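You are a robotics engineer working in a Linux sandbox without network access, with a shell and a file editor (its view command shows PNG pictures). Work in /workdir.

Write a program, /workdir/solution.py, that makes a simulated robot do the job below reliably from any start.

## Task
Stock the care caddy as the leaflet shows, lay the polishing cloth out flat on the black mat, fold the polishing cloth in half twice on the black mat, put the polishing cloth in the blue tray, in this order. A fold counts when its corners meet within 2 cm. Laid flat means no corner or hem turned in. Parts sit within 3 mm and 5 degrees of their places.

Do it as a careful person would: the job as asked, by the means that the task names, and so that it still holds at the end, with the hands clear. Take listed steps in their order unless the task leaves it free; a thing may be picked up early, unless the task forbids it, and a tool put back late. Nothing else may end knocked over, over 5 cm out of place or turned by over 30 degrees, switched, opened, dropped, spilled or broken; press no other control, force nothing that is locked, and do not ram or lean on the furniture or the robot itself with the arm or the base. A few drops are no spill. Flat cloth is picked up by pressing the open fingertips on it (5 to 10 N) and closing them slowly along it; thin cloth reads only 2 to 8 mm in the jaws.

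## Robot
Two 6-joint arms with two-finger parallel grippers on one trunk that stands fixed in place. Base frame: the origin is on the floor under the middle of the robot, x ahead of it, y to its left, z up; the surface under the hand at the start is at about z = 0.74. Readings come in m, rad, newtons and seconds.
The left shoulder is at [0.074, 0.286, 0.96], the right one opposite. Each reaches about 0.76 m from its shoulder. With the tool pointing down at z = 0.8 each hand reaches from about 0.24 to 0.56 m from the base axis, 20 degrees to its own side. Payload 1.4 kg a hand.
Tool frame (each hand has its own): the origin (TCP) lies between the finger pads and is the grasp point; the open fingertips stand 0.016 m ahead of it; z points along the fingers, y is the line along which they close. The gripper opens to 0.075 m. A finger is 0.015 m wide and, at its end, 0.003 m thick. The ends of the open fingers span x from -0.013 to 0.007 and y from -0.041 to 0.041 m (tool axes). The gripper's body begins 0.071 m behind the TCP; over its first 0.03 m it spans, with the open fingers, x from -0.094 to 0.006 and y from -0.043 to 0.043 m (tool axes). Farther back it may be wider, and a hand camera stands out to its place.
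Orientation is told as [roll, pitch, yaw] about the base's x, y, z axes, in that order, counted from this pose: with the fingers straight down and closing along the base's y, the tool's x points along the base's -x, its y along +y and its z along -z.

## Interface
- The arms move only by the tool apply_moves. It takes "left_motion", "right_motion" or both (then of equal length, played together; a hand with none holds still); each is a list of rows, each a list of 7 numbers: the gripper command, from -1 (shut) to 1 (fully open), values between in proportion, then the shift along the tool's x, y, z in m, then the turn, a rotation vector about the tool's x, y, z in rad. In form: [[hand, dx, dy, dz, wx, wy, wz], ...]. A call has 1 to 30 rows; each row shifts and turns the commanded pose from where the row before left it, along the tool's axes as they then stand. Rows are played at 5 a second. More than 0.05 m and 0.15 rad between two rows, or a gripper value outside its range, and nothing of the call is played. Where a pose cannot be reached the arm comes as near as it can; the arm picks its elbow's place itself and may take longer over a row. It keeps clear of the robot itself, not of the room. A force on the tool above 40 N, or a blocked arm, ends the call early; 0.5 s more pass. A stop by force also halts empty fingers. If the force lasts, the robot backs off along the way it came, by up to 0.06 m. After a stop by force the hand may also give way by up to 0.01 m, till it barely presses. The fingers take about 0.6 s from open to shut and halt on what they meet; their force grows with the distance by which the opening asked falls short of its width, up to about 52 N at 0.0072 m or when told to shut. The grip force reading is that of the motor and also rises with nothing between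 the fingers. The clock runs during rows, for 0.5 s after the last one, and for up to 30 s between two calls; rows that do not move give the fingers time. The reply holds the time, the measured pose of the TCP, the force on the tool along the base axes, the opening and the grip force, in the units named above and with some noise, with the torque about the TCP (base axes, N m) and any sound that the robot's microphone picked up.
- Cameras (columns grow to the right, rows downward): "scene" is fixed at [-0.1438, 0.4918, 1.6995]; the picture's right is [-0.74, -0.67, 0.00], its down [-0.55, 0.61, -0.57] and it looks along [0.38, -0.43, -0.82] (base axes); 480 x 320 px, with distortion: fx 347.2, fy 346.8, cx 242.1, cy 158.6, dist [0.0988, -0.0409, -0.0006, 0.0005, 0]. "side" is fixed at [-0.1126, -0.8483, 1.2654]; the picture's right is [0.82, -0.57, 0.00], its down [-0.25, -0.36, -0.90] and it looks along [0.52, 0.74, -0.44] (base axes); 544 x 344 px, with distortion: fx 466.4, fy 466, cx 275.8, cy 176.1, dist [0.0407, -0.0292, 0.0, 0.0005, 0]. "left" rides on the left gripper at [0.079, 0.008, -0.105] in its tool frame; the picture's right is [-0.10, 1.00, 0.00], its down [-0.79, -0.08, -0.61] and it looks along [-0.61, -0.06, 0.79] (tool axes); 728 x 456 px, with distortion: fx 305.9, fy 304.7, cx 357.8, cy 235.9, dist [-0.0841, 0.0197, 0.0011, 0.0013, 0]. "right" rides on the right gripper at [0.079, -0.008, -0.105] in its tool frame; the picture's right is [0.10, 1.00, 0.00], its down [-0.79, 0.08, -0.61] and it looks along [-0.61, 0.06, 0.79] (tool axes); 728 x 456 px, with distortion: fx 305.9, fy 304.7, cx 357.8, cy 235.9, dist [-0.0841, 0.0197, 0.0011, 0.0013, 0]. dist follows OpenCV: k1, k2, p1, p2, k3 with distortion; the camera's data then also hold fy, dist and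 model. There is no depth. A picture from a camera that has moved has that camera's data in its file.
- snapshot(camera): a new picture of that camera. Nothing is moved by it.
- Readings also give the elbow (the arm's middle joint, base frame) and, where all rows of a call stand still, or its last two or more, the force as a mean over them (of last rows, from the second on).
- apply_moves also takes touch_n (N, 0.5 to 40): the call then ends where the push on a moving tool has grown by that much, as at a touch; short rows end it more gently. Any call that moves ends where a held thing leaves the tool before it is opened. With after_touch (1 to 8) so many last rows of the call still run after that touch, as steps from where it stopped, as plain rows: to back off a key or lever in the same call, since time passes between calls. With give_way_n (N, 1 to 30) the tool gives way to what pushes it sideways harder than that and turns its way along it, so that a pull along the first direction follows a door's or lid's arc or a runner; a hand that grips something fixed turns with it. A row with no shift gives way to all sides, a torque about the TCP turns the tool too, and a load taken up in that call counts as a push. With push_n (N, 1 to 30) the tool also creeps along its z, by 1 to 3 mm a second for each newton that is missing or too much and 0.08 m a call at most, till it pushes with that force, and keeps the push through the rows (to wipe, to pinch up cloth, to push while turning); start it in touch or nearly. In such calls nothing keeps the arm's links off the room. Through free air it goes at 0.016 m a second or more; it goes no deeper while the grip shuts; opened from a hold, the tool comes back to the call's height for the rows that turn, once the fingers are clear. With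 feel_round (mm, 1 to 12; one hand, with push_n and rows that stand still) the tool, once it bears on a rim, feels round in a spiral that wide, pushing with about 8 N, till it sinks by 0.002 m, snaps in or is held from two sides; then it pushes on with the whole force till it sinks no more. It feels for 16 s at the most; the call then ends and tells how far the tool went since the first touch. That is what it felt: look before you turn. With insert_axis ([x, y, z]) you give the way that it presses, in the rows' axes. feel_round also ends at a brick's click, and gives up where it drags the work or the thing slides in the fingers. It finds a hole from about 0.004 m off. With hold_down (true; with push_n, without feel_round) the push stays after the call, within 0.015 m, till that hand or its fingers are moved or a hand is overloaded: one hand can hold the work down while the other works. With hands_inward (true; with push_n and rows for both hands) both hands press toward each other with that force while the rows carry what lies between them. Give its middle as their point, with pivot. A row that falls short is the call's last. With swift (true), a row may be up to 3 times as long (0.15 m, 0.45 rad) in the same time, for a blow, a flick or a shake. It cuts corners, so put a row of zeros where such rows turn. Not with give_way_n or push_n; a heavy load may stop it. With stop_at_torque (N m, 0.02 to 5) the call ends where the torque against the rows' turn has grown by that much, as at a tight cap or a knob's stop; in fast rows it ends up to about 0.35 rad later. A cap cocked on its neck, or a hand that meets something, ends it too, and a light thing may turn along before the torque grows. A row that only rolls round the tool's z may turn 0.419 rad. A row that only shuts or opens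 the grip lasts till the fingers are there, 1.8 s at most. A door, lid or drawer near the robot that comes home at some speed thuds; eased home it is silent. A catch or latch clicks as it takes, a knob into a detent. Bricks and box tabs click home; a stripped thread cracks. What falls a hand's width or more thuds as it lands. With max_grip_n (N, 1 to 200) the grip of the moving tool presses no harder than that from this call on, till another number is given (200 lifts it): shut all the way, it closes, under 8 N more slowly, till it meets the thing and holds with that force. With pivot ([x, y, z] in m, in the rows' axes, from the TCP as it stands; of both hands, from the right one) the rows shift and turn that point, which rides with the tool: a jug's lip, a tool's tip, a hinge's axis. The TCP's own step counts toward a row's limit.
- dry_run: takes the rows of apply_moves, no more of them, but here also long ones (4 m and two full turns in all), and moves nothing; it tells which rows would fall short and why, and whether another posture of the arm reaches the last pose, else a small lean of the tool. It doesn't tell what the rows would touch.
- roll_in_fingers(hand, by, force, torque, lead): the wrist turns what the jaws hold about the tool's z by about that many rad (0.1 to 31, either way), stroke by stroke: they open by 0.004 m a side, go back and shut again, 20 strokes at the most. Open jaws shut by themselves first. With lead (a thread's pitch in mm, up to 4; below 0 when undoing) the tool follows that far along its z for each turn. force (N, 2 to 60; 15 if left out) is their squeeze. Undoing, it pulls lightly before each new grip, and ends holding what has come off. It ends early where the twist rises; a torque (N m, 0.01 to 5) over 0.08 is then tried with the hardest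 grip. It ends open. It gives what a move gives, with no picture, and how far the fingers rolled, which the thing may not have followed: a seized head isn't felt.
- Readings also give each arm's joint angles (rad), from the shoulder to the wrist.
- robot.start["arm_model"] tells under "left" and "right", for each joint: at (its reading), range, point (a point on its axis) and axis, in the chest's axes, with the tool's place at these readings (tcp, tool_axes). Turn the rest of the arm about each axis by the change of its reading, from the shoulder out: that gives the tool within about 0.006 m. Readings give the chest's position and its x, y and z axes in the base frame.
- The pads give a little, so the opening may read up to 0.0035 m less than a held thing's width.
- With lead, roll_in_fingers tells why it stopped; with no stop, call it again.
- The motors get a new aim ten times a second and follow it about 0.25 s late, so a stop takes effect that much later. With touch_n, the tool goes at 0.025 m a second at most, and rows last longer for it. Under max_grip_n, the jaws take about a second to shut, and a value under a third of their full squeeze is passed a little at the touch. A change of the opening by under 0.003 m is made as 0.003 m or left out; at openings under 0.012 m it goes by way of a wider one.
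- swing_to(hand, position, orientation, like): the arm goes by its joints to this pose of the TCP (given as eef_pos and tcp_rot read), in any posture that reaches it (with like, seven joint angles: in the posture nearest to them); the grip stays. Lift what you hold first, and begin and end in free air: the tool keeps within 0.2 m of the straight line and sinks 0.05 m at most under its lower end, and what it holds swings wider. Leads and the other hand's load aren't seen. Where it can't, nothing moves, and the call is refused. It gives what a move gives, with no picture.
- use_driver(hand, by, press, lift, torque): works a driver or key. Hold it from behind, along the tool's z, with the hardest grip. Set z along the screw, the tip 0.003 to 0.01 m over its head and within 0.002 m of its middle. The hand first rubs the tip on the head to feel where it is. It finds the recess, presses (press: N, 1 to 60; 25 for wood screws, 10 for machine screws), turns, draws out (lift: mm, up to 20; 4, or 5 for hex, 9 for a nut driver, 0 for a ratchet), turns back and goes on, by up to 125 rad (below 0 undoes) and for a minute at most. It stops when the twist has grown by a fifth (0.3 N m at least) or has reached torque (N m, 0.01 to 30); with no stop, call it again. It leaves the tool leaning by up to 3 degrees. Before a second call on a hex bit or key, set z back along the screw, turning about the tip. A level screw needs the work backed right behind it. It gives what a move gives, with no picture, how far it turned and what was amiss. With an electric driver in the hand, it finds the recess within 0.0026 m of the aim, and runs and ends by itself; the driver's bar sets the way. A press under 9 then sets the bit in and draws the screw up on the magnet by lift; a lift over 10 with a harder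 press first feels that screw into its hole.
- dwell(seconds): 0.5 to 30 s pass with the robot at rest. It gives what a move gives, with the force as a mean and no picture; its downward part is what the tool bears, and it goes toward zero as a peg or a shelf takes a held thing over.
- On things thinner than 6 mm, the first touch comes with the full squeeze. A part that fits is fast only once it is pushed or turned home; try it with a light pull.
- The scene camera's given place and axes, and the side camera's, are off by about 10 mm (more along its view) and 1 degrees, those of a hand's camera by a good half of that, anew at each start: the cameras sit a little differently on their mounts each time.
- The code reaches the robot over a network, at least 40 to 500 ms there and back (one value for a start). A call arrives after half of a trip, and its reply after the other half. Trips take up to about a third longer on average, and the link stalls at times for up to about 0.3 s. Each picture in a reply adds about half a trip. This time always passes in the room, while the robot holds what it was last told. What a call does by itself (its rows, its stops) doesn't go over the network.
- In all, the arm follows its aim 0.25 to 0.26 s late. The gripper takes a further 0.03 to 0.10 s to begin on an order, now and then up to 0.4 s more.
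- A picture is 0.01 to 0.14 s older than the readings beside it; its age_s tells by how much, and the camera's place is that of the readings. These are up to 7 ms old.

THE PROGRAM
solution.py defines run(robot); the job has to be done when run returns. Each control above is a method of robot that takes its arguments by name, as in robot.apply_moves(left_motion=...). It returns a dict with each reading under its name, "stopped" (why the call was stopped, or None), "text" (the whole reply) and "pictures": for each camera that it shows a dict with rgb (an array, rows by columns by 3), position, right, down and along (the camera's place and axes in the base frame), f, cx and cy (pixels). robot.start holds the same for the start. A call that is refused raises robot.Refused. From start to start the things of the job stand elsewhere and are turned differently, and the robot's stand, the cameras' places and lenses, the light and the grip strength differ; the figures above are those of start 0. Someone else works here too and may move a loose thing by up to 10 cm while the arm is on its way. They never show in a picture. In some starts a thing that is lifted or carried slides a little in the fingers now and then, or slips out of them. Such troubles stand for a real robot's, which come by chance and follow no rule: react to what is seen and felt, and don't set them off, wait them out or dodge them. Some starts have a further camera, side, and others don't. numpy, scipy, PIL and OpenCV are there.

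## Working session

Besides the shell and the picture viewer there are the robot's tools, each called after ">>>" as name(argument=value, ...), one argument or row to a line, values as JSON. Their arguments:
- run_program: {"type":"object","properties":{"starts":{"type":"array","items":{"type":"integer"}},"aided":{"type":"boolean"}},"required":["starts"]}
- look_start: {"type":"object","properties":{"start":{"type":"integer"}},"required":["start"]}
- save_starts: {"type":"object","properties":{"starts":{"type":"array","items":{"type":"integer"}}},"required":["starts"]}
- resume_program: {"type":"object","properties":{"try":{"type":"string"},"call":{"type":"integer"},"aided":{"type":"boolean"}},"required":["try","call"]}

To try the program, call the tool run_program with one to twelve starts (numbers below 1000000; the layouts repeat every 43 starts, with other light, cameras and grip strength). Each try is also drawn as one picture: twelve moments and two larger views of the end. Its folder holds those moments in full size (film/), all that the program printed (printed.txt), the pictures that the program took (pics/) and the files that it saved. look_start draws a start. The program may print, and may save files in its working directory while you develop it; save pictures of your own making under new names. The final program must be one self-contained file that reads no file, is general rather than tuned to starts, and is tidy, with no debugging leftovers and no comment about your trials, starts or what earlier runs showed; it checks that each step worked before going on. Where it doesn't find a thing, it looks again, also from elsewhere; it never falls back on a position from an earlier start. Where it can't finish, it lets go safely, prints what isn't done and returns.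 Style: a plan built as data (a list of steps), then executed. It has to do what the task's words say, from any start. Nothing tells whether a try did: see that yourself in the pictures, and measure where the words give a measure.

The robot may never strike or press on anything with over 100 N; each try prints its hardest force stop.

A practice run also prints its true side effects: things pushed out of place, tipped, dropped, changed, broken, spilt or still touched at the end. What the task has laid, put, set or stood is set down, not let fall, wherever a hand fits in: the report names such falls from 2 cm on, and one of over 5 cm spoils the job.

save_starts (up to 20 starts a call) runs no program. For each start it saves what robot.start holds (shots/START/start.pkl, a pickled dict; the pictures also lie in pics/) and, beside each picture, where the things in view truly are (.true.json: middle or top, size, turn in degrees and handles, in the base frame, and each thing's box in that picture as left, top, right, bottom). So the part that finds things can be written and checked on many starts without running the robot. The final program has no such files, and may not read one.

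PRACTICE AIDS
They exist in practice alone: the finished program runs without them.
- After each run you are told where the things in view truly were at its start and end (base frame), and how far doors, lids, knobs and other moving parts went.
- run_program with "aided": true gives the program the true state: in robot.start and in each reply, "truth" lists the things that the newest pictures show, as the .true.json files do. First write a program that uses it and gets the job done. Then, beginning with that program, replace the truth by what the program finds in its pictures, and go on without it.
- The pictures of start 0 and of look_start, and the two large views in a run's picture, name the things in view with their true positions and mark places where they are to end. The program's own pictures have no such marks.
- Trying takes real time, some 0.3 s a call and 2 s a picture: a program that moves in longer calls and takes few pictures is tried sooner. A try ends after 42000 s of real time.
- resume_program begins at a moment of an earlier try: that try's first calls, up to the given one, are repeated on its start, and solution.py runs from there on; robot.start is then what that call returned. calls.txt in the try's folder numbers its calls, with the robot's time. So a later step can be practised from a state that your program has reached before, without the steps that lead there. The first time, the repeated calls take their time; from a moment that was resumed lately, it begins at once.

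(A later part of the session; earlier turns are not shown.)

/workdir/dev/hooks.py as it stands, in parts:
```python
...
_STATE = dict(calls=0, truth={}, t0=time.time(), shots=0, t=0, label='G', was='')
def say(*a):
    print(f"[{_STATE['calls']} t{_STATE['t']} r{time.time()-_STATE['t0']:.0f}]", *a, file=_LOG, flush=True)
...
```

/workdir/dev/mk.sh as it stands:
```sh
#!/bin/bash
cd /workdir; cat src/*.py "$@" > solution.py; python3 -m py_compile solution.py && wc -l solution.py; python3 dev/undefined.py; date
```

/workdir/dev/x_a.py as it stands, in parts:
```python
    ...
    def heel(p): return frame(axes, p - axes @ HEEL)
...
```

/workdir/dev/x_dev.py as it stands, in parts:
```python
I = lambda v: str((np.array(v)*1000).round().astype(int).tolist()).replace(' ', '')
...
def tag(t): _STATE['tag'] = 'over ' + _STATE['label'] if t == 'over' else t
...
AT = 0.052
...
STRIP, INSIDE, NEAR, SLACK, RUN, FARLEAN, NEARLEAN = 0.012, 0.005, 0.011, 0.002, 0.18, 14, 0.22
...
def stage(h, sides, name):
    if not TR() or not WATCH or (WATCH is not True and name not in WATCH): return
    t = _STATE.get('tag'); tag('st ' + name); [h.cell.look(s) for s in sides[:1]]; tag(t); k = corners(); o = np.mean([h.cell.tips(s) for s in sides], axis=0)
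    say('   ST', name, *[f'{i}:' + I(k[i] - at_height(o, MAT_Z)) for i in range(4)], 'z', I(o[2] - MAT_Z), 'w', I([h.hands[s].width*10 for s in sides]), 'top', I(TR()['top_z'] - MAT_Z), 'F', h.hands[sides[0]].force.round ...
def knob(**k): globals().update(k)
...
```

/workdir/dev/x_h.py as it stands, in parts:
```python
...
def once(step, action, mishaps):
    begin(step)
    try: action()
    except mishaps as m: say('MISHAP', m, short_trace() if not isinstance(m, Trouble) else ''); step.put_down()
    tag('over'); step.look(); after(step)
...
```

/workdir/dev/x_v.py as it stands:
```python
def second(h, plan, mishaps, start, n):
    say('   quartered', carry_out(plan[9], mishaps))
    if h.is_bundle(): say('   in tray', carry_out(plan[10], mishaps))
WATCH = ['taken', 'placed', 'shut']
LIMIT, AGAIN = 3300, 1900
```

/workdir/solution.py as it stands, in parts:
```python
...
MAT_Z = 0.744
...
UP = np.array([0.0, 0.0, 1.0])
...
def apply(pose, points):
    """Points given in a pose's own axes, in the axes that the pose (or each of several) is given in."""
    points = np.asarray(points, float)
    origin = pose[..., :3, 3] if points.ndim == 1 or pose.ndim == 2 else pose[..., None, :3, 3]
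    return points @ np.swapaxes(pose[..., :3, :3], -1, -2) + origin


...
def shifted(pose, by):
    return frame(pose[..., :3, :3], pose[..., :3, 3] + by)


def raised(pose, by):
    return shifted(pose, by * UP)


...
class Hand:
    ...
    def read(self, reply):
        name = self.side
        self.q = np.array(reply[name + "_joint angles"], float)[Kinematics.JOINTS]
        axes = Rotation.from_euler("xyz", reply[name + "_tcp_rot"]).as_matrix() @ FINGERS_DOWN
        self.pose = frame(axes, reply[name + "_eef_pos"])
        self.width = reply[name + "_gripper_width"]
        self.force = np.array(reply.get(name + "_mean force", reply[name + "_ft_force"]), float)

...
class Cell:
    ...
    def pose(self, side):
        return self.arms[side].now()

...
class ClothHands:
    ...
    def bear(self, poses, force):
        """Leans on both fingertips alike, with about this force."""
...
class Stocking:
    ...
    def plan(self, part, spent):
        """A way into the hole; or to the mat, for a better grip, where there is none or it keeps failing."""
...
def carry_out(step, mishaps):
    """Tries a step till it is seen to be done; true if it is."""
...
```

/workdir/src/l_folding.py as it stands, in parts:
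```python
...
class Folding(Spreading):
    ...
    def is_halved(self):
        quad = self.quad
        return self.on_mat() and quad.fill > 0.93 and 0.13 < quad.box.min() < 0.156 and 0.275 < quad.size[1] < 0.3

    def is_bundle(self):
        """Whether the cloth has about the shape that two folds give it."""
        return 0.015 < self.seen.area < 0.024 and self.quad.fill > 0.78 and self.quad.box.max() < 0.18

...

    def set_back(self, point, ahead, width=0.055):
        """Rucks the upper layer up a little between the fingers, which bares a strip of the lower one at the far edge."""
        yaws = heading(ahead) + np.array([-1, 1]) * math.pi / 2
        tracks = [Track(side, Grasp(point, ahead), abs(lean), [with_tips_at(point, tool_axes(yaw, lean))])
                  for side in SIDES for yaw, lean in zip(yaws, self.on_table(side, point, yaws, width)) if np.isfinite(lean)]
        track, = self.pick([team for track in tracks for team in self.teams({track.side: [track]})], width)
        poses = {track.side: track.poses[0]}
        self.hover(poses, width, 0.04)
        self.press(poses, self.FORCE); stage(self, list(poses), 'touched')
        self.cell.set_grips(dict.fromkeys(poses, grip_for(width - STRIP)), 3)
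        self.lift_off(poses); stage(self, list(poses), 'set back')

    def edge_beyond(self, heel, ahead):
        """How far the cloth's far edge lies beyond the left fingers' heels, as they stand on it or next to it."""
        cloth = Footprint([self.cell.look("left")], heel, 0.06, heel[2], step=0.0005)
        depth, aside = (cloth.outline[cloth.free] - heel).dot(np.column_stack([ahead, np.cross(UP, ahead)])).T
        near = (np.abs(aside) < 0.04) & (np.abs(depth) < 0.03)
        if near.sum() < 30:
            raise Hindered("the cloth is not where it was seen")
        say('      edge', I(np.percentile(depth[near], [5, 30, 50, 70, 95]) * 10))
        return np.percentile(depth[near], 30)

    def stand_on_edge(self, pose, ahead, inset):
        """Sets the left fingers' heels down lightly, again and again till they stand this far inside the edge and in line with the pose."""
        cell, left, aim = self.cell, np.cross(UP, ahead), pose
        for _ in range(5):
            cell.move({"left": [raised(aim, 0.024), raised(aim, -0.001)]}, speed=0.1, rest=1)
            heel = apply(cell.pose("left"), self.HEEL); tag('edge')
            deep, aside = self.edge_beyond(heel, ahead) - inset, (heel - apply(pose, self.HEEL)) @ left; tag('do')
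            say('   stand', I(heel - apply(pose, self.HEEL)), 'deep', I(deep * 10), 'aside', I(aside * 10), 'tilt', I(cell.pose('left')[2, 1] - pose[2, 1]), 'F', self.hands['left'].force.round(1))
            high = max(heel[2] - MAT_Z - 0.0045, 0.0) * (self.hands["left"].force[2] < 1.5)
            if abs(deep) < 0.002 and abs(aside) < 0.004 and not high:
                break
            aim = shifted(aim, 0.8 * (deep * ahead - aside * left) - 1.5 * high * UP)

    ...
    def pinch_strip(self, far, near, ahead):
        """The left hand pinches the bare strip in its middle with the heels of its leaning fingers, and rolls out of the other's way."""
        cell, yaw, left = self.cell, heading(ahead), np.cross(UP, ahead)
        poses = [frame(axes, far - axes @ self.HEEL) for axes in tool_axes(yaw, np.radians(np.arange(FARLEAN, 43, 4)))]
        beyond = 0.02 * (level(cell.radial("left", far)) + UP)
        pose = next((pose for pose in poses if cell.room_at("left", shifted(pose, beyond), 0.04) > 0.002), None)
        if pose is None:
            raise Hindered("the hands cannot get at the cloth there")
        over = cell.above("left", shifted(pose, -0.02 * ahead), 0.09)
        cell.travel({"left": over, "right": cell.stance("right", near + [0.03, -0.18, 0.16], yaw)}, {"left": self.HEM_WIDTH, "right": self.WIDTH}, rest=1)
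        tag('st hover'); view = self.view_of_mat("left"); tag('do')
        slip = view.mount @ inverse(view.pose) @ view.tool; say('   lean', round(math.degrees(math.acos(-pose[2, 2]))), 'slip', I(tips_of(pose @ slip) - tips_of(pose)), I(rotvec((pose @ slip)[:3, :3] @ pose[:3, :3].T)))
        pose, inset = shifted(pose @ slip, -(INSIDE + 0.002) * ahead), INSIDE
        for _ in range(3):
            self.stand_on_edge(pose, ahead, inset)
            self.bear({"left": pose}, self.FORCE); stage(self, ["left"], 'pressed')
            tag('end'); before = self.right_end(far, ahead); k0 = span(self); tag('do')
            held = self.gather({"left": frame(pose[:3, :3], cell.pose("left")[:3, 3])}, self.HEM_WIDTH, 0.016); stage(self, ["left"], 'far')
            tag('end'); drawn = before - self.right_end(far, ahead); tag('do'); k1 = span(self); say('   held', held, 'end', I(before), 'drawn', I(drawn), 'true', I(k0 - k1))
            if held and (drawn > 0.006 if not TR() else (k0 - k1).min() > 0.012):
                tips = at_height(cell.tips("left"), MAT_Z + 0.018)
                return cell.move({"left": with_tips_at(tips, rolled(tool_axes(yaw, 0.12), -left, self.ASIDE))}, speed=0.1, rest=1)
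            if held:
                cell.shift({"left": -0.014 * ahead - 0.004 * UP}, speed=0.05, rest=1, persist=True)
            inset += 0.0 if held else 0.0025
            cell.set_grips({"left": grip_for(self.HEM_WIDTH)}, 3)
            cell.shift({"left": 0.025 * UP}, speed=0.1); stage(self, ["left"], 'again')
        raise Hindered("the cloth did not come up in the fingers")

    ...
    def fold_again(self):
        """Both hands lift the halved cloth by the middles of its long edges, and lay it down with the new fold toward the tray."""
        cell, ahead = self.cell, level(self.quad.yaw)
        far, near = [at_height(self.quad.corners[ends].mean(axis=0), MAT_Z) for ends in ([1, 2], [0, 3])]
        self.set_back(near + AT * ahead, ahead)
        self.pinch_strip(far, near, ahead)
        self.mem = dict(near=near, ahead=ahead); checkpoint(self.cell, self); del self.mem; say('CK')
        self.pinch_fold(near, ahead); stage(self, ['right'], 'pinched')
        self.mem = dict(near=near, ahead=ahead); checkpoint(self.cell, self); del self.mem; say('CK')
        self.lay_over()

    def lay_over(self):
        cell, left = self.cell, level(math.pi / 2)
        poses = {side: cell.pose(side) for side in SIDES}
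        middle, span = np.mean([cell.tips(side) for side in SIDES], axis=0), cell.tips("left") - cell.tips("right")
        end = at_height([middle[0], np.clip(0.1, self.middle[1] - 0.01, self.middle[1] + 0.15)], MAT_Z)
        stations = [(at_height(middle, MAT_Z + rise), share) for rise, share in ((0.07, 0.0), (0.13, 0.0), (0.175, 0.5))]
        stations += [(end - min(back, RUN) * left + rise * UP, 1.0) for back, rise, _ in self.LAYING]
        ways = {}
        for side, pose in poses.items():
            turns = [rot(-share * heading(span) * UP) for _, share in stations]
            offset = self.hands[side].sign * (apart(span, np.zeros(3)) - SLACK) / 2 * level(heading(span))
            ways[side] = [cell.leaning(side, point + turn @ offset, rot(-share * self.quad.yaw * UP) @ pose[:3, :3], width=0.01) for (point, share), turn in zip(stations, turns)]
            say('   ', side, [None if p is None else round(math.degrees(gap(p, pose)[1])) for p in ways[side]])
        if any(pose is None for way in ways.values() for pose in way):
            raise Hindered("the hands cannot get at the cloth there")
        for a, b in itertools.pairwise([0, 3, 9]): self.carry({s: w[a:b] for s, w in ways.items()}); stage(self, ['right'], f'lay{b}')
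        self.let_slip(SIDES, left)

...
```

View /workdir/view/a.png

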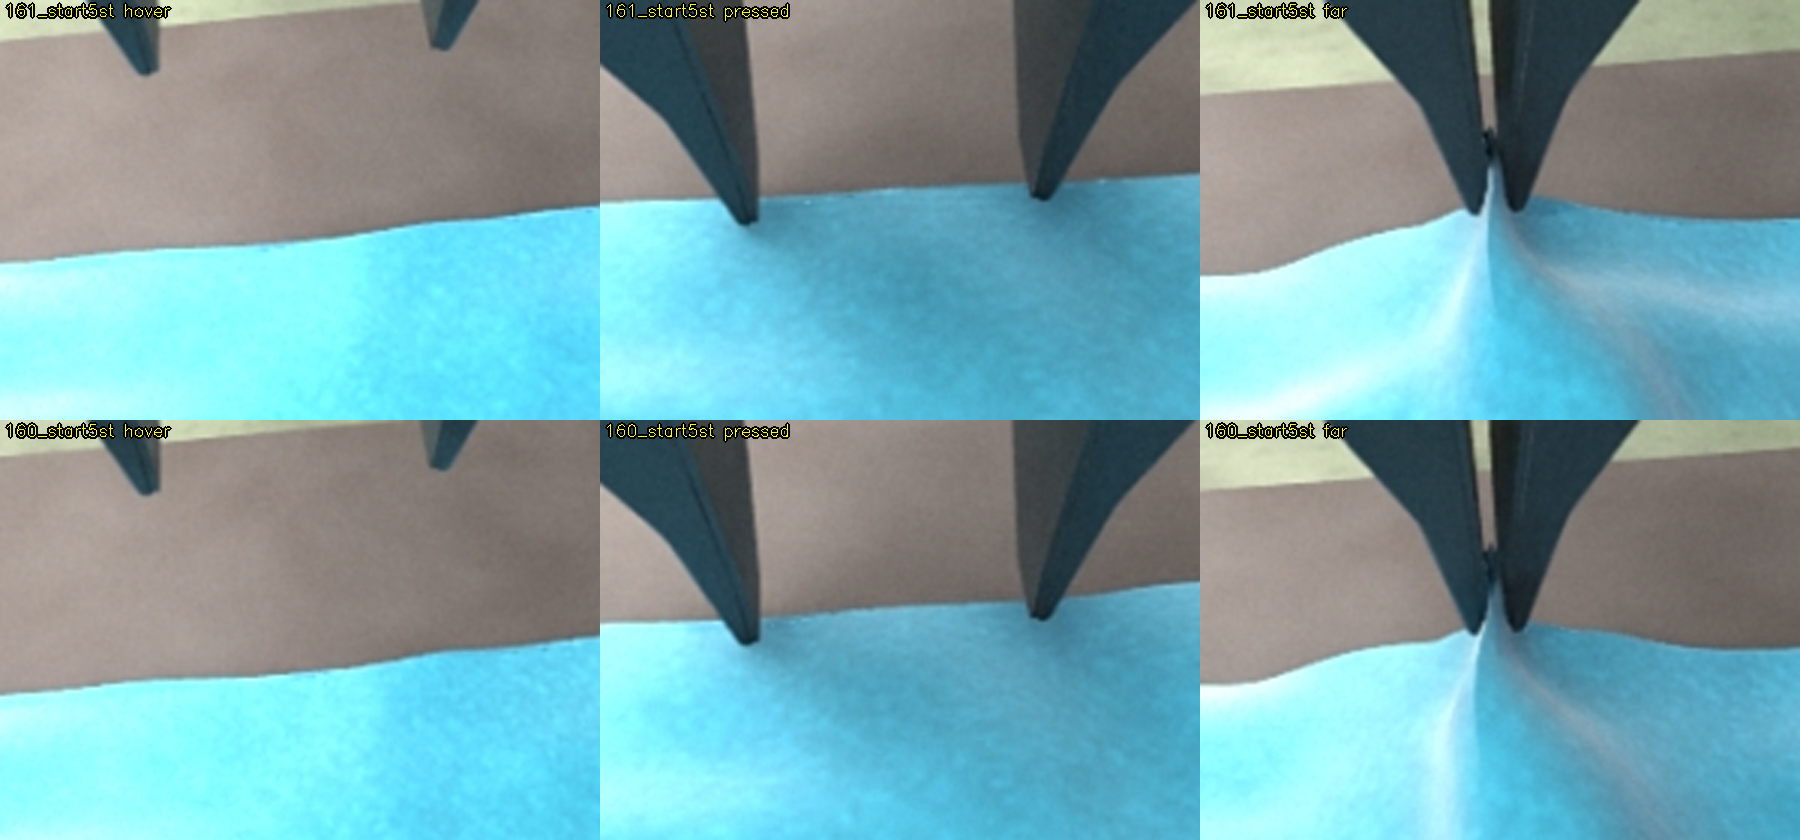

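```bash
cd /workdir && ./py - <<'E'
p='src/l_folding.py'; s=open(p).read()
a=s.index("    def set_back("); b=s.index("    def edge_beyond(")
s=s[:a]+s[b:]
s=s.replace("        self.set_back(near + AT * ahead, ahead)\n","")
s=s.replace("stage(self, ['right'], f'lay{b}')","stage(self, ['right', 'left'], f'lay{b}')")
s=s.replace("pose, inset = shifted(pose @ slip, -(INSIDE + 0.002) * ahead), INSIDE","pose, inset = shifted(pose @ slip, -(INSIDE + 0.003) * ahead), INSIDE")
s=s.replace("""            high = max(heel[2] - MAT_Z - 0.0045, 0.0) * (self.hands["left"].force[2] < 1.5)
            if abs(deep) < 0.002 and abs(aside) < 0.004 and not high:
                break
            aim = shifted(aim, 0.8 * (deep * ahead - aside * left) - 1.5 * high * UP)""","""            if self.hands["left"].force[2] < 2 and heel[2] > MAT_Z + 0.0042:
                aim = raised(aim, -0.004)
            elif abs(deep) < 0.002 and abs(aside) < 0.004:
                break
            else:
                aim = shifted(aim, 0.8 * (deep * ahead - aside * left))""")
s=s.replace("[raised(aim, 0.024), raised(aim, -0.001)]","[raised(aim, 0.026), raised(aim, -0.004)]")
s=s.replace("self.bear({\"left\": pose}, self.FORCE); stage(self, [\"left\"], 'pressed')","self.bear({\"left\": pose}, self.FORCE); tag('st pressed'); say('   inside', I(10 * self.edge_beyond(apply(cell.pose('left'), self.HEEL), ahead)), 'F', self.hands['left'].force.round(1), 'tilt', I(cell.pose('left')[2, 1] - pose[2, 1]))")
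open(p,'w').write(s)
open('dev/x_v.py','w').write('''def second(h, plan, mishaps, start, n):
    knob(INSIDE=(0.005, 0.009)[(start + n) % 2], RUN=0.2); say('   INSIDE', INSIDE)
    once(plan[9], h.fold_again, mishaps)
    if h.is_halved(): once(plan[9], h.fold_again, mishaps)
    if h.is_bundle() and time.time() - _STATE['t0'] > AGAIN: say('   in tray', carry_out(plan[10], mishaps))
WATCH = ['far', 'again', 'pinched', 'lay3', 'lay9']
LIMIT, AGAIN = 3700, 2400
''')
p='dev/x_h.py'; print(open(p).read()[:200])
E
dev/mk.sh dev/hooks.py dev/x_dev.py dev/x_h.py dev/x_v.py && tail -8 solution.py | cut -c1-150 && echo "162 cloth" >> dev/resume.txt; grep -n "def stand_on_edge" -A16 solution.py | cut -c1-170
```

```text
class Late(BaseException): pass
_begin = begin
def begin(step):
    if time.time() - _STATE['t0'] > LIMIT: raise Late()
    _begin(step)
def once(step, action, mishaps):
    begin(step)
    try: actio
2978 solution.py
undefined: []
unknown self attrs: ['__dict__']
_run = cycles
def second(h, plan, mishaps, start, n):
    knob(INSIDE=(0.005, 0.009)[(start + n) % 2], RUN=0.2); say('   INSIDE', INSIDE)
    once(plan[9], h.fold_again, mishaps)
    if h.is_halved(): once(plan[9], h.fold_again, mishaps)
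    if h.is_bundle() and time.time() - _STATE['t0'] > AGAIN: say('   in tray', carry_out(plan[10], mishaps))
WATCH = ['far', 'again', 'pinched', 'lay3', 'lay9']
LIMIT, AGAIN = 3700, 2400
2590:    def stand_on_edge(self, pose, ahead, inset):
2591-        """Sets the left fingers' heels down lightly, again and again till they stand this far inside the edge and in line with the pose."""
2592-        cell, left, aim = self.cell, np.cross(UP, ahead), pose
2593-        for _ in range(5):
2594-            cell.move({"left": [raised(aim, 0.026), raised(aim, -0.004)]}, speed=0.1, rest=1)
2595-            heel = apply(cell.pose("left"), self.HEEL); tag('edge')
2596-            deep, aside = self.edge_beyond(heel, ahead) - inset, (heel - apply(pose, self.HEEL)) @ left; tag('do')
2597-            say('   stand', I(heel - apply(pose, self.HEEL)), 'deep', I(deep * 10), 'aside', I(aside * 10), 'tilt', I(cell.pose('left')[2, 1] - pose[2, 1]), 'F', sel
2598-            if self.hands["left"].force[2] < 2 and heel[2] > MAT_Z + 0.0042:
2599-                aim = raised(aim, -0.004)
2600-            elif abs(deep) < 0.002 and abs(aside) < 0.004:
2601-                break
2602-            else:
2603-                aim = shifted(aim, 0.8 * (deep * ahead - aside * left))
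2604-
2605-    def right_end(self, far, ahead):
2606-        """How far to the right of a point of the far edge the cloth reaches there."""
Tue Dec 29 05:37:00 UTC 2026
```

>>> run_program(
  starts=[8,10,9,6,3,16,14,19,22,7,31,23],
  aided=true,
)

```text
start 8: the program ran to its end; ended at 711 s after 513 calls; force stops 0; side effects: none; picture: runs/162_start8/film.png
truly, at the start (base frame, m): floor oil bottle middle [0.314, -0.403, 0.79], turned -117.0 degrees; beeswax jar middle [0.422, -0.539, 0.76], turned 117.0 degrees; felt buffer middle [0.393, -0.356, 0.764], turned 5.0 degrees; light stain pot middle [0.314, -0.329, 0.763], turned 89.0 degrees; dark stain pot middle [0.355, -0.461, 0.763], turned -173.0 degrees; polishing cloth middle [0.61, 0.236, 0.764], its own corners [[0.577, 0.231, 0.741], [0.613, 0.154, 0.741], [0.541, 0.197, 0.779], [0.698, 0.308, 0.741]], 18% lying open; black mat top [0.453, -0.07, 0.744], turned -90.0 degrees; tray top [0.41, 0.253, 0.744], turned -87.0 degrees; care caddy middle [0.523, -0.395, 0.753], turned -90.0 degrees; blue tray middle [0.41, 0.253, 0.75], turned -87.0 degrees
truly, at the end (base frame, m): floor oil bottle middle [0.314, -0.403, 0.79], turned -117.0 degrees; beeswax jar middle [0.422, -0.539, 0.76], turned 117.0 degrees; felt buffer middle [0.393, -0.356, 0.764], turned 5.0 degrees; light stain pot middle [0.314, -0.329, 0.763], turned 89.0 degrees; dark stain pot middle [0.355, -0.461, 0.763], turned -173.0 degrees; polishing cloth middle [0.382, 0.015, 0.754], its own corners [[0.395, -0.079, 0.75], [0.398, -0.048, 0.766], [0.459, -0.046, 0.753], [0.43, -0.009, 0.745]], 28% lying open; black mat top [0.453, -0.07, 0.744], turned -90.0 degrees; tray top [0.407, 0.259, 0.744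], turned -85.0 degrees; blue tray middle [0.407, 0.259, 0.75], turned -85.0 degrees; care caddy middle [0.523, -0.395, 0.753], turned -90.0 degrees
lay the polishing cloth out flat on the black mat: the cloth is not where it was seen
lay the polishing cloth out flat on the black mat: the cloth is not where it was seen
lay the polishing cloth out flat on the black mat: the cloth is not where it was seen

start 10: the program ran to its end; ended at 846 s after 500 calls; force stops 0; side effects: none; picture: runs/162_start10/film.png
truly, at the start (base frame, m): floor oil bottle middle [0.415, -0.574, 0.79], turned 154.0 degrees; beeswax jar middle [0.33, -0.544, 0.76], turned 46.0 degrees; felt buffer middle [0.315, -0.364, 0.764], turned -82.0 degrees; light stain pot middle [0.391, -0.47, 0.763], turned 41.0 degrees; dark stain pot middle [0.294, -0.432, 0.763], turned -51.0 degrees; polishing cloth middle [0.607, 0.242, 0.761], its own corners [[0.564, 0.253, 0.741], [0.574, 0.16, 0.741], [0.548, 0.187, 0.785], [0.707, 0.316, 0.741]], 24% lying open; black mat top [0.453, -0.12, 0.744], turned -90.0 degrees; tray top [0.402, 0.21, 0.744], turned -79.0 degrees; blue tray middle [0.402, 0.21, 0.75], turned -79.0 degrees; yellow lead middle [0.331, -0.76, 0.743]; yellow plug middle [0.43, -0.73, 0.747], turned -90.0 degrees; care caddy middle [0.523, -0.445, 0.753], turned -90.0 degrees; yellow plug middle [0.43, -0.79, 0.747], turned -90.0 degrees
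truly, at the end (base frame, m): floor oil bottle middle [0.415, -0.574, 0.79], turned 154.0 degrees; beeswax jar middle [0.33, -0.544, 0.76], turned 46.0 degrees; felt buffer middle [0.315, -0.364, 0.764], turned -82.0 degrees; light stain pot middle [0.391, -0.47, 0.763], turned 41.0 degrees; dark stain pot middle [0.294, -0.432, 0.763], turned -51.0 degrees; polishing cloth middle [0.412, -0.073, 0.75], its own corners [[0.298, -0.238, 0.751], [0.476, -0.166, 0.764], [0.554, 0.07, 0.745], [0.291, 0.028, 0.757]], 66% lying open; black mat top [0.453, -0.12, 0.744], turned -90.0 degrees; tray top [0.402, 0.21, 0.744], turned -79.0 degrees; blue tray middle [0.402, 0.21, 0.75], turned -79.0 degrees; care caddy middle [0.523, -0.445, 0.753], turned -90.0 degrees
lay the polishing cloth out flat on the black mat: the cloth is not where it was seen
lay the polishing cloth out flat on the black mat: the cloth is not where it was seen
lay the polishing cloth out flat on the black mat: the cloth is not where it was seen
lay the polishing cloth out flat on the black mat: the cloth is not where it was seen
lay the polishing cloth out flat on the black mat: the cloth is not where it was seen

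start 9: the program ran to its end; ended at 542 s after 313 calls; force stops 0; side effects: none; picture: runs/162_start9/film.png
truly, at the start (base frame, m): floor oil bottle middle [0.324, -0.547, 0.79], turned -156.0 degrees; beeswax jar middle [0.315, -0.471, 0.76], turned 107.0 degrees; felt buffer middle [0.333, -0.379, 0.764], turned -130.0 degrees; light stain pot middle [0.252, -0.58, 0.763], turned 94.0 degrees; dark stain pot middle [0.256, -0.387, 0.763], turned 142.0 degrees; polishing cloth middle [0.548, 0.21, 0.762], its own corners [[0.517, 0.223, 0.741], [0.555, 0.114, 0.741], [0.501, 0.158, 0.741], [0.605, 0.262, 0.741]], 19% lying open; black mat top [0.403, -0.12, 0.744], turned -90.0 degrees; tray top [0.329, 0.221, 0.744], turned -88.0 degrees; care caddy middle [0.473, -0.445, 0.753], turned -90.0 degrees; blue tray middle [0.329, 0.221, 0.75], turned -88.0 degrees
truly, at the end (base frame, m): floor oil bottle middle [0.324, -0.547, 0.79], turned -156.0 degrees; beeswax jar middle [0.315, -0.471, 0.76], turned 107.0 degrees; felt buffer middle [0.333, -0.379, 0.764], turned -130.0 degrees; light stain pot middle [0.252, -0.58, 0.763], turned 94.0 degrees; dark stain pot middle [0.256, -0.387, 0.763], turned 142.0 degrees; polishing cloth middle [0.411, -0.118, 0.748], its own corners [[0.482, -0.246, 0.749], [0.491, -0.008, 0.76], [0.491, 0.004, 0.746], [0.471, -0.258, 0.747]], 49% lying open; black mat top [0.403, -0.12, 0.744], turned -90.0 degrees; tray top [0.329, 0.221, 0.744], turned -88.0 degrees; blue tray middle [0.329, 0.221, 0.75], turned -88.0 degrees; care caddy middle [0.473, -0.445, 0.753], turned -90.0 degrees

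start 6: the program ran to its end; ended at 676 s after 433 calls; force stops 0; side effects: none; picture: runs/162_start6/film.png
truly, at the start (base frame, m): floor oil bottle middle [0.309, -0.447, 0.79], turned -6.0 degrees; beeswax jar middle [0.295, -0.328, 0.76], turned 137.0 degrees; felt buffer middle [0.302, -0.516, 0.764], turned -2.0 degrees; light stain pot middle [0.369, -0.465, 0.763], turned 84.0 degrees; dark stain pot middle [0.365, -0.536, 0.763], turned -110.0 degrees; polishing cloth middle [0.581, 0.294, 0.765], its own corners [[0.548, 0.274, 0.741], [0.604, 0.203, 0.741], [0.543, 0.254, 0.771], [0.629, 0.4, 0.742]], 22% lying open; black mat top [0.403, -0.07, 0.744], turned -90.0 degrees; tray top [0.348, 0.296, 0.744], turned -97.0 degrees; yellow lead middle [0.281, -0.71, 0.743]; yellow plug middle [0.38, -0.68, 0.747], turned -90.0 degrees; care caddy middle [0.473, -0.395, 0.753], turned -90.0 degrees; blue tray middle [0.348, 0.296, 0.75], turned -97.0 degrees; yellow plug middle [0.38, -0.74, 0.747], turned -90.0 degrees; gypsum cube middle [0.473, -0.748, 0.775], turned -90.0 degrees; red plug middle [0.38, -0.824, 0.747], turned -90.0 degrees
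truly, at the end (base frame, m): floor oil bottle middle [0.309, -0.447, 0.79], turned -6.0 degrees; beeswax jar middle [0.295, -0.328, 0.76], turned 137.0 degrees; felt buffer middle [0.302, -0.516, 0.764], turned -2.0 degrees; light stain pot middle [0.369, -0.465, 0.763], turned 84.0 degrees; dark stain pot middle [0.365, -0.536, 0.763], turned -110.0 degrees; polishing cloth middle [0.431, -0.059, 0.749], its own corners [[0.492, -0.188, 0.76], [0.509, 0.048, 0.758], [0.516, 0.06, 0.745], [0.493, -0.189, 0.745]], 47% lying open; black mat top [0.403, -0.07, 0.744], turned -90.0 degrees; tray top [0.348, 0.296, 0.744], turned -97.0 degrees; blue tray middle [0.348, 0.296, 0.75], turned -97.0 degrees; care caddy middle [0.473, -0.395, 0.753], turned -90.0 degrees
lay the polishing cloth out flat on the black mat: the cloth did not come up in the fingers

start 3: the program ran to its end; ended at 730 s after 409 calls; force stops 0; side effects: none; picture: runs/162_start3/film.png
truly, at the start (base frame, m): floor oil bottle middle [0.404, -0.382, 0.79], turned 58.0 degrees; beeswax jar middle [0.401, -0.254, 0.76], turned -99.0 degrees; felt buffer middle [0.393, -0.475, 0.764], turned -170.0 degrees; light stain pot middle [0.322, -0.268, 0.763], turned 163.0 degrees; dark stain pot middle [0.312, -0.328, 0.763], turned -30.0 degrees; polishing cloth middle [0.616, 0.365, 0.762], its own corners [[0.574, 0.357, 0.741], [0.579, 0.265, 0.741], [0.554, 0.365, 0.775], [0.708, 0.442, 0.741]], 21% lying open; black mat top [0.453, 0.03, 0.744], turned -90.0 degrees; tray top [0.393, 0.389, 0.744], turned -86.0 degrees; care caddy middle [0.523, -0.295, 0.753], turned -90.0 degrees; blue tray middle [0.393, 0.389, 0.75], turned -86.0 degrees; yellow plug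 middle [0.43, -0.58, 0.747], turned -90.0 degrees
truly, at the end (base frame, m): floor oil bottle middle [0.404, -0.382, 0.79], turned 58.0 degrees; beeswax jar middle [0.401, -0.254, 0.76], turned -99.0 degrees; felt buffer middle [0.393, -0.475, 0.764], turned -170.0 degrees; light stain pot middle [0.322, -0.268, 0.763], turned 163.0 degrees; dark stain pot middle [0.312, -0.328, 0.763], turned -30.0 degrees; polishing cloth middle [0.437, -0.002, 0.746], its own corners [[0.57, 0.149, 0.75], [0.289, 0.133, 0.747], [0.3, -0.148, 0.746], [0.569, -0.124, 0.745]], 98% lying open; black mat top [0.453, 0.03, 0.744], turned -90.0 degrees; tray top [0.393, 0.389, 0.744], turned -86.0 degrees; blue tray middle [0.393, 0.389, 0.75], turned -86.0 degrees; care caddy middle [0.523, -0.295, 0.753], turned -90.0 degrees; leaflet middle [0.767, -0.142, 0.873], turned -103.0 degrees

start 16: the program ran to its end; ended at 697 s after 497 calls; force stops 0; side effects: none; picture: runs/162_start16/film.png
truly, at the start (base frame, m): floor oil bottle middle [0.284, -0.37, 0.79], turned 11.0 degrees; beeswax jar middle [0.386, -0.521, 0.76], turned -122.0 degrees; felt buffer middle [0.316, -0.277, 0.764], turned 179.0 degrees; light stain pot middle [0.292, -0.46, 0.763], turned 91.0 degrees; dark stain pot middle [0.354, -0.451, 0.763], turned 8.0 degrees; polishing cloth middle [0.545, 0.357, 0.76], its own corners [[0.506, 0.346, 0.741], [0.556, 0.248, 0.741], [0.494, 0.32, 0.746], [0.612, 0.441, 0.742]], 21% lying open; black mat top [0.403, -0.02, 0.744], turned -90.0 degrees; tray top [0.335, 0.317, 0.744], turned -89.0 degrees; care caddy middle [0.473, -0.345, 0.753], turned -90.0 degrees; blue tray middle [0.335, 0.317, 0.75], turned -89.0 degrees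; leaflet middle [0.7, -0.258, 0.873], turned -92.0 degrees
truly, at the end (base frame, m): floor oil bottle middle [0.284, -0.37, 0.79], turned 11.0 degrees; beeswax jar middle [0.386, -0.521, 0.76], turned -122.0 degrees; felt buffer middle [0.316, -0.277, 0.764], turned 179.0 degrees; light stain pot middle [0.292, -0.46, 0.763], turned 91.0 degrees; dark stain pot middle [0.354, -0.451, 0.763], turned 8.0 degrees; polishing cloth middle [0.493, -0.029, 0.752], its own corners [[0.507, -0.046, 0.746], [0.45, 0.102, 0.758], [0.401, 0.089, 0.751], [0.488, -0.115, 0.745]], 42% lying open; black mat top [0.403, -0.02, 0.744], turned -90.0 degrees; tray top [0.335, 0.317, 0.744], turned -89.0 degrees; blue tray middle [0.335, 0.317, 0.75], turned -89.0 degrees; care caddy middle [0.473, -0.345, 0.753], turned -90.0 degrees; leaflet middle [0.7, -0.258, 0.873], turned -92.0 degrees
lay the polishing cloth out flat on the black mat: the hands cannot get at the cloth there
lay the polishing cloth out flat on the black mat: the cloth is not where it was seen

start 14: the program ran to its end; ended at 764 s after 487 calls; force stops 0; side effects: none; picture: runs/162_start14/film.png
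truly, at the start (base frame, m): floor oil bottle middle [0.288, -0.133, 0.79], turned -80.0 degrees; beeswax jar middle [0.344, -0.224, 0.76], turned -92.0 degrees; felt buffer middle [0.359, -0.381, 0.764], turned 71.0 degrees; light stain pot middle [0.284, -0.256, 0.763], turned 92.0 degrees; dark stain pot middle [0.277, -0.311, 0.763], turned 167.0 degrees; polishing cloth middle [0.598, 0.437, 0.767], its own corners [[0.548, 0.444, 0.741], [0.558, 0.351, 0.741], [0.522, 0.401, 0.754], [0.678, 0.462, 0.741]], 17% lying open; black mat top [0.403, 0.08, 0.744], turned -90.0 degrees; tray top [0.355, 0.415, 0.744], turned -88.0 degrees; care caddy middle [0.473, -0.245, 0.753], turned -90.0 degrees; blue tray middle [0.355, 0.415, 0.75], turned -88.0 degrees; leaflet middle [0.705, -0.165, 0.873], turned -92.0 degrees
truly, at the end (base frame, m): floor oil bottle middle [0.288, -0.133, 0.79], turned -80.0 degrees; beeswax jar middle [0.344, -0.224, 0.76], turned -92.0 degrees; felt buffer middle [0.359, -0.381, 0.764], turned 71.0 degrees; light stain pot middle [0.284, -0.256, 0.763], turned 92.0 degrees; dark stain pot middle [0.277, -0.311, 0.763], turned 167.0 degrees; polishing cloth middle [0.446, 0.103, 0.754], its own corners [[0.363, -0.081, 0.745], [0.434, 0.138, 0.747], [0.513, 0.261, 0.764], [0.411, 0.141, 0.745]], 30% lying open; black mat top [0.403, 0.08, 0.744], turned -90.0 degrees; tray top [0.355, 0.415, 0.744], turned -88.0 degrees; blue tray middle [0.355, 0.415, 0.75], turned -88.0 degrees; care caddy middle [0.473, -0.245, 0.753], turned -90.0 degrees; leaflet middle [0.705, -0.165, 0.873], turned -92.0 degrees
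lay the polishing cloth out flat on the black mat: the cloth did not come up in the fingers

start 19: the program ran to its end; ended at 625 s after 440 calls; force stops 0; side effects: none; picture: runs/162_start19/film.png
truly, at the start (base frame, m): floor oil bottle middle [0.464, -0.472, 0.79], turned 162.0 degrees; beeswax jar middle [0.391, -0.268, 0.76], turned -98.0 degrees; felt buffer middle [0.429, -0.359, 0.764], turned 169.0 degrees; light stain pot middle [0.34, -0.362, 0.763], turned 16.0 degrees; dark stain pot middle [0.362, -0.462, 0.763], turned 46.0 degrees; polishing cloth middle [0.645, 0.309, 0.76], its own corners [[0.613, 0.287, 0.741], [0.688, 0.234, 0.741], [0.597, 0.26, 0.754], [0.688, 0.392, 0.744]], 19% lying open; black mat top [0.503, -0.02, 0.744], turned -90.0 degrees; tray top [0.441, 0.325, 0.744], turned -80.0 degrees; yellow lead middle [0.381, -0.66, 0.743]; yellow plug middle [0.48, -0.63, 0.747], turned -90.0 degrees; blue tray middle [0.441, 0.325, 0.75], turned -80.0 degrees; yellow plug middle [0.48, -0.69, 0.747], turned -90.0 degrees; care caddy middle [0.573, -0.345, 0.753], turned -90.0 degrees
truly, at the end (base frame, m): floor oil bottle middle [0.464, -0.472, 0.79], turned 162.0 degrees; beeswax jar middle [0.391, -0.268, 0.76], turned -98.0 degrees; felt buffer middle [0.429, -0.359, 0.764], turned 169.0 degrees; light stain pot middle [0.34, -0.362, 0.763], turned 16.0 degrees; dark stain pot middle [0.362, -0.462, 0.763], turned 46.0 degrees; polishing cloth middle [0.477, -0.004, 0.746], its own corners [[0.623, 0.137, 0.745], [0.34, 0.139, 0.75], [0.334, -0.144, 0.753], [0.617, -0.148, 0.749]], 97% lying open; black mat top [0.503, -0.02, 0.744], turned -90.0 degrees; tray top [0.441, 0.325, 0.744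], turned -80.0 degrees; blue tray middle [0.441, 0.325, 0.75], turned -80.0 degrees; care caddy middle [0.573, -0.345, 0.753], turned -90.0 degrees

start 22: the program ran to its end; ended at 908 s after 513 calls; force stops 0; side effects: none; picture: runs/162_start22/film.png
truly, at the start (base frame, m): floor oil bottle middle [0.232, -0.237, 0.79], turned -135.0 degrees; beeswax jar middle [0.245, -0.397, 0.76], turned 176.0 degrees; felt buffer middle [0.408, -0.374, 0.764], turned -83.0 degrees; light stain pot middle [0.303, -0.2, 0.763], turned -1.0 degrees; dark stain pot middle [0.227, -0.333, 0.763], turned -14.0 degrees; polishing cloth middle [0.566, 0.403, 0.762], its own corners [[0.521, 0.413, 0.741], [0.539, 0.313, 0.741], [0.494, 0.377, 0.767], [0.678, 0.45, 0.743]], 20% lying open; black mat top [0.353, 0.08, 0.744], turned -90.0 degrees; tray top [0.29, 0.398, 0.744], turned -91.0 degrees; care caddy middle [0.423, -0.245, 0.753], turned -90.0 degrees; blue tray middle [0.29, 0.398, 0.75], turned -91.0 degrees; leaflet middle [0.687, -0.142, 0.873], turned -95.0 degrees
truly, at the end (base frame, m): floor oil bottle middle [0.232, -0.237, 0.79], turned -135.0 degrees; beeswax jar middle [0.245, -0.397, 0.76], turned 176.0 degrees; felt buffer middle [0.408, -0.374, 0.764], turned -83.0 degrees; light stain pot middle [0.303, -0.2, 0.763], turned -1.0 degrees; dark stain pot middle [0.227, -0.333, 0.763], turned -14.0 degrees; polishing cloth middle [0.309, 0.063, 0.749], its own corners [[0.357, -0.088, 0.758], [0.388, 0.185, 0.762], [0.377, 0.204, 0.745], [0.367, -0.051, 0.745]], 50% lying open; black mat top [0.353, 0.08, 0.744], turned -90.0 degrees; tray top [0.29, 0.398, 0.744], turned -91.0 degrees; blue tray middle [0.29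, 0.398, 0.75], turned -91.0 degrees; care caddy middle [0.423, -0.245, 0.753], turned -90.0 degrees

start 7: the program ran to its end; ended at 700 s after 397 calls; force stops 0; side effects: none; picture: runs/162_start7/film.png
truly, at the start (base frame, m): floor oil bottle middle [0.312, -0.274, 0.79], turned 96.0 degrees; beeswax jar middle [0.243, -0.261, 0.76], turned 76.0 degrees; felt buffer middle [0.285, -0.419, 0.764], turned 162.0 degrees; light stain pot middle [0.233, -0.331, 0.763], turned -6.0 degrees; dark stain pot middle [0.362, -0.435, 0.763], turned -20.0 degrees; polishing cloth middle [0.54, 0.428, 0.76], its own corners [[0.504, 0.431, 0.741], [0.512, 0.325, 0.741], [0.478, 0.382, 0.77], [0.638, 0.52, 0.746]], 21% lying open; black mat top [0.353, 0.03, 0.744], turned -90.0 degrees; tray top [0.271, 0.348, 0.744], turned -91.0 degrees; care caddy middle [0.423, -0.295, 0.753], turned -90.0 degrees; blue tray middle [0.271, 0.348, 0.75], turned -91.0 degrees; leaflet middle [0.722, -0.19, 0.873], turned -90.0 degrees; yellow plug middle [0.33, -0.58, 0.747], turned -90.0 degrees
truly, at the end (base frame, m): floor oil bottle middle [0.312, -0.274, 0.79], turned 96.0 degrees; beeswax jar middle [0.243, -0.261, 0.76], turned 76.0 degrees; felt buffer middle [0.285, -0.419, 0.764], turned 162.0 degrees; light stain pot middle [0.233, -0.331, 0.763], turned -6.0 degrees; dark stain pot middle [0.362, -0.435, 0.763], turned -20.0 degrees; polishing cloth middle [0.429, 0.017, 0.748], its own corners [[0.268, -0.074, 0.745], [0.369, 0.121, 0.745], [0.468, 0.117, 0.749], [0.491, -0.143, 0.753]], 75% lying open; black mat top [0.353, 0.03, 0.744], turned -90.0 degrees; tray top [0.271, 0.348, 0.744], turned -91.0 degrees; blue tray middle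 [0.271, 0.348, 0.75], turned -91.0 degrees; care caddy middle [0.423, -0.295, 0.753], turned -90.0 degrees
lay the polishing cloth out flat on the black mat: the cloth is not where it was seen

start 31: the program ran to its end; ended at 684 s after 437 calls; force stops 0; side effects: none; picture: runs/162_start31/film.png
truly, at the start (base frame, m): floor oil bottle middle [0.402, -0.193, 0.79], turned 108.0 degrees; beeswax jar middle [0.538, -0.387, 0.76], turned -135.0 degrees; felt buffer middle [0.457, -0.274, 0.764], turned -87.0 degrees; light stain pot middle [0.346, -0.372, 0.763], turned 152.0 degrees; dark stain pot middle [0.325, -0.162, 0.763], turned -75.0 degrees; polishing cloth middle [0.611, 0.411, 0.758], its own corners [[0.573, 0.403, 0.741], [0.624, 0.319, 0.741], [0.551, 0.38, 0.741], [0.675, 0.527, 0.744]], 23% lying open; black mat top [0.503, 0.08, 0.744], turned -90.0 degrees; tray top [0.447, 0.4, 0.744], turned -96.0 degrees; yellow lead middle [0.381, -0.56, 0.743]; yellow plug middle [0.48, -0.53, 0.747], turned -90.0 degrees; yellow plug middle [0.48, -0.59, 0.747], turned -90.0 degrees; blue tray middle [0.447, 0.4, 0.75], turned -96.0 degrees; red plug middle [0.48, -0.674, 0.747], turned -90.0 degrees; gypsum cube middle [0.573, -0.598, 0.775], turned -90.0 degrees; care caddy middle [0.573, -0.245, 0.753], turned -90.0 degrees; cement cube middle [0.573, -0.676, 0.775], turned -90.0 degrees
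truly, at the end (base frame, m): floor oil bottle middle [0.378, -0.135, 0.762], turned -18.0 degrees; beeswax jar middle [0.538, -0.387, 0.76], turned -135.0 degrees; felt buffer middle [0.457, -0.274, 0.764], turned -87.0 degrees; light stain pot middle [0.346, -0.372, 0.763], turned 152.0 degrees; dark stain pot middle [0.325, -0.162, 0.763], turned -75.0 degrees; polishing cloth middle [0.464, 0.062, 0.752], its own corners [[0.436, -0.126, 0.741], [0.502, 0.031, 0.745], [0.465, 0.261, 0.767], [0.478, 0.022, 0.749]], 54% lying open; black mat top [0.503, 0.08, 0.744], turned -90.0 degrees; tray top [0.447, 0.4, 0.744], turned -96.0 degrees; blue tray middle [0.447, 0.4, 0.75], turned -96.0 degrees; care caddy middle [0.573, -0.245, 0.753], turned -90.0 degrees; leaflet middle [0.792, -0.157, 0.873], turned -99.0 degrees

start 23: the program ran to its end; ended at 795 s after 600 calls; force stops 0; side effects: none; picture: runs/162_start23/film.png
truly, at the start (base frame, m): floor oil bottle middle [0.246, -0.345, 0.79], turned -121.0 degrees; beeswax jar middle [0.306, -0.458, 0.76], turned 75.0 degrees; felt buffer middle [0.271, -0.59, 0.764], turned 68.0 degrees; light stain pot middle [0.228, -0.51, 0.763], turned 67.0 degrees; dark stain pot middle [0.197, -0.606, 0.763], turned -174.0 degrees; polishing cloth middle [0.494, 0.247, 0.759], its own corners [[0.462, 0.207, 0.742], [0.538, 0.169, 0.741], [0.485, 0.202, 0.787], [0.511, 0.376, 0.742]], 26% lying open; black mat top [0.353, -0.12, 0.744], turned -90.0 degrees; tray top [0.31, 0.215, 0.744], turned -87.0 degrees; care caddy middle [0.423, -0.445, 0.753], turned -90.0 degrees; blue tray middle [0.31, 0.215, 0.75], turned -87.0 degrees; leaflet middle [0.657, -0.304, 0.873], turned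 -93.0 degrees; yellow plug middle [0.33, -0.73, 0.747], turned -90.0 degrees; yellow lead middle [0.231, -0.76, 0.743]
truly, at the end (base frame, m): floor oil bottle middle [0.246, -0.345, 0.79], turned -121.0 degrees; beeswax jar middle [0.306, -0.458, 0.76], turned 75.0 degrees; felt buffer middle [0.271, -0.59, 0.764], turned 68.0 degrees; light stain pot middle [0.228, -0.51, 0.763], turned 67.0 degrees; dark stain pot middle [0.197, -0.606, 0.763], turned -174.0 degrees; polishing cloth middle [0.47, -0.091, 0.75], its own corners [[0.314, -0.114, 0.754], [0.493, 0.087, 0.741], [0.393, -0.057, 0.751], [0.532, -0.266, 0.745]], 57% lying open; black mat top [0.353, -0.12, 0.744], turned -90.0 degrees; tray top [0.31, 0.215, 0.744], turned -87.0 degrees; blue tray middle [0.31, 0.215, 0.75], turned -87.0 degrees; care caddy middle [0.423, -0.445, 0.753], turned -90.0 degrees; leaflet middle [0.657, -0.304, 0.873], turned -93.0 degrees
lay the polishing cloth out flat on the black mat: the hands cannot get at the cloth there
lay the polishing cloth out flat on the black mat: the cloth is not where it was seen
lay the polishing cloth out flat on the black mat: the hands cannot get at the cloth there
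lay the polishing cloth out flat on the black mat: the hands cannot get at the cloth there
```

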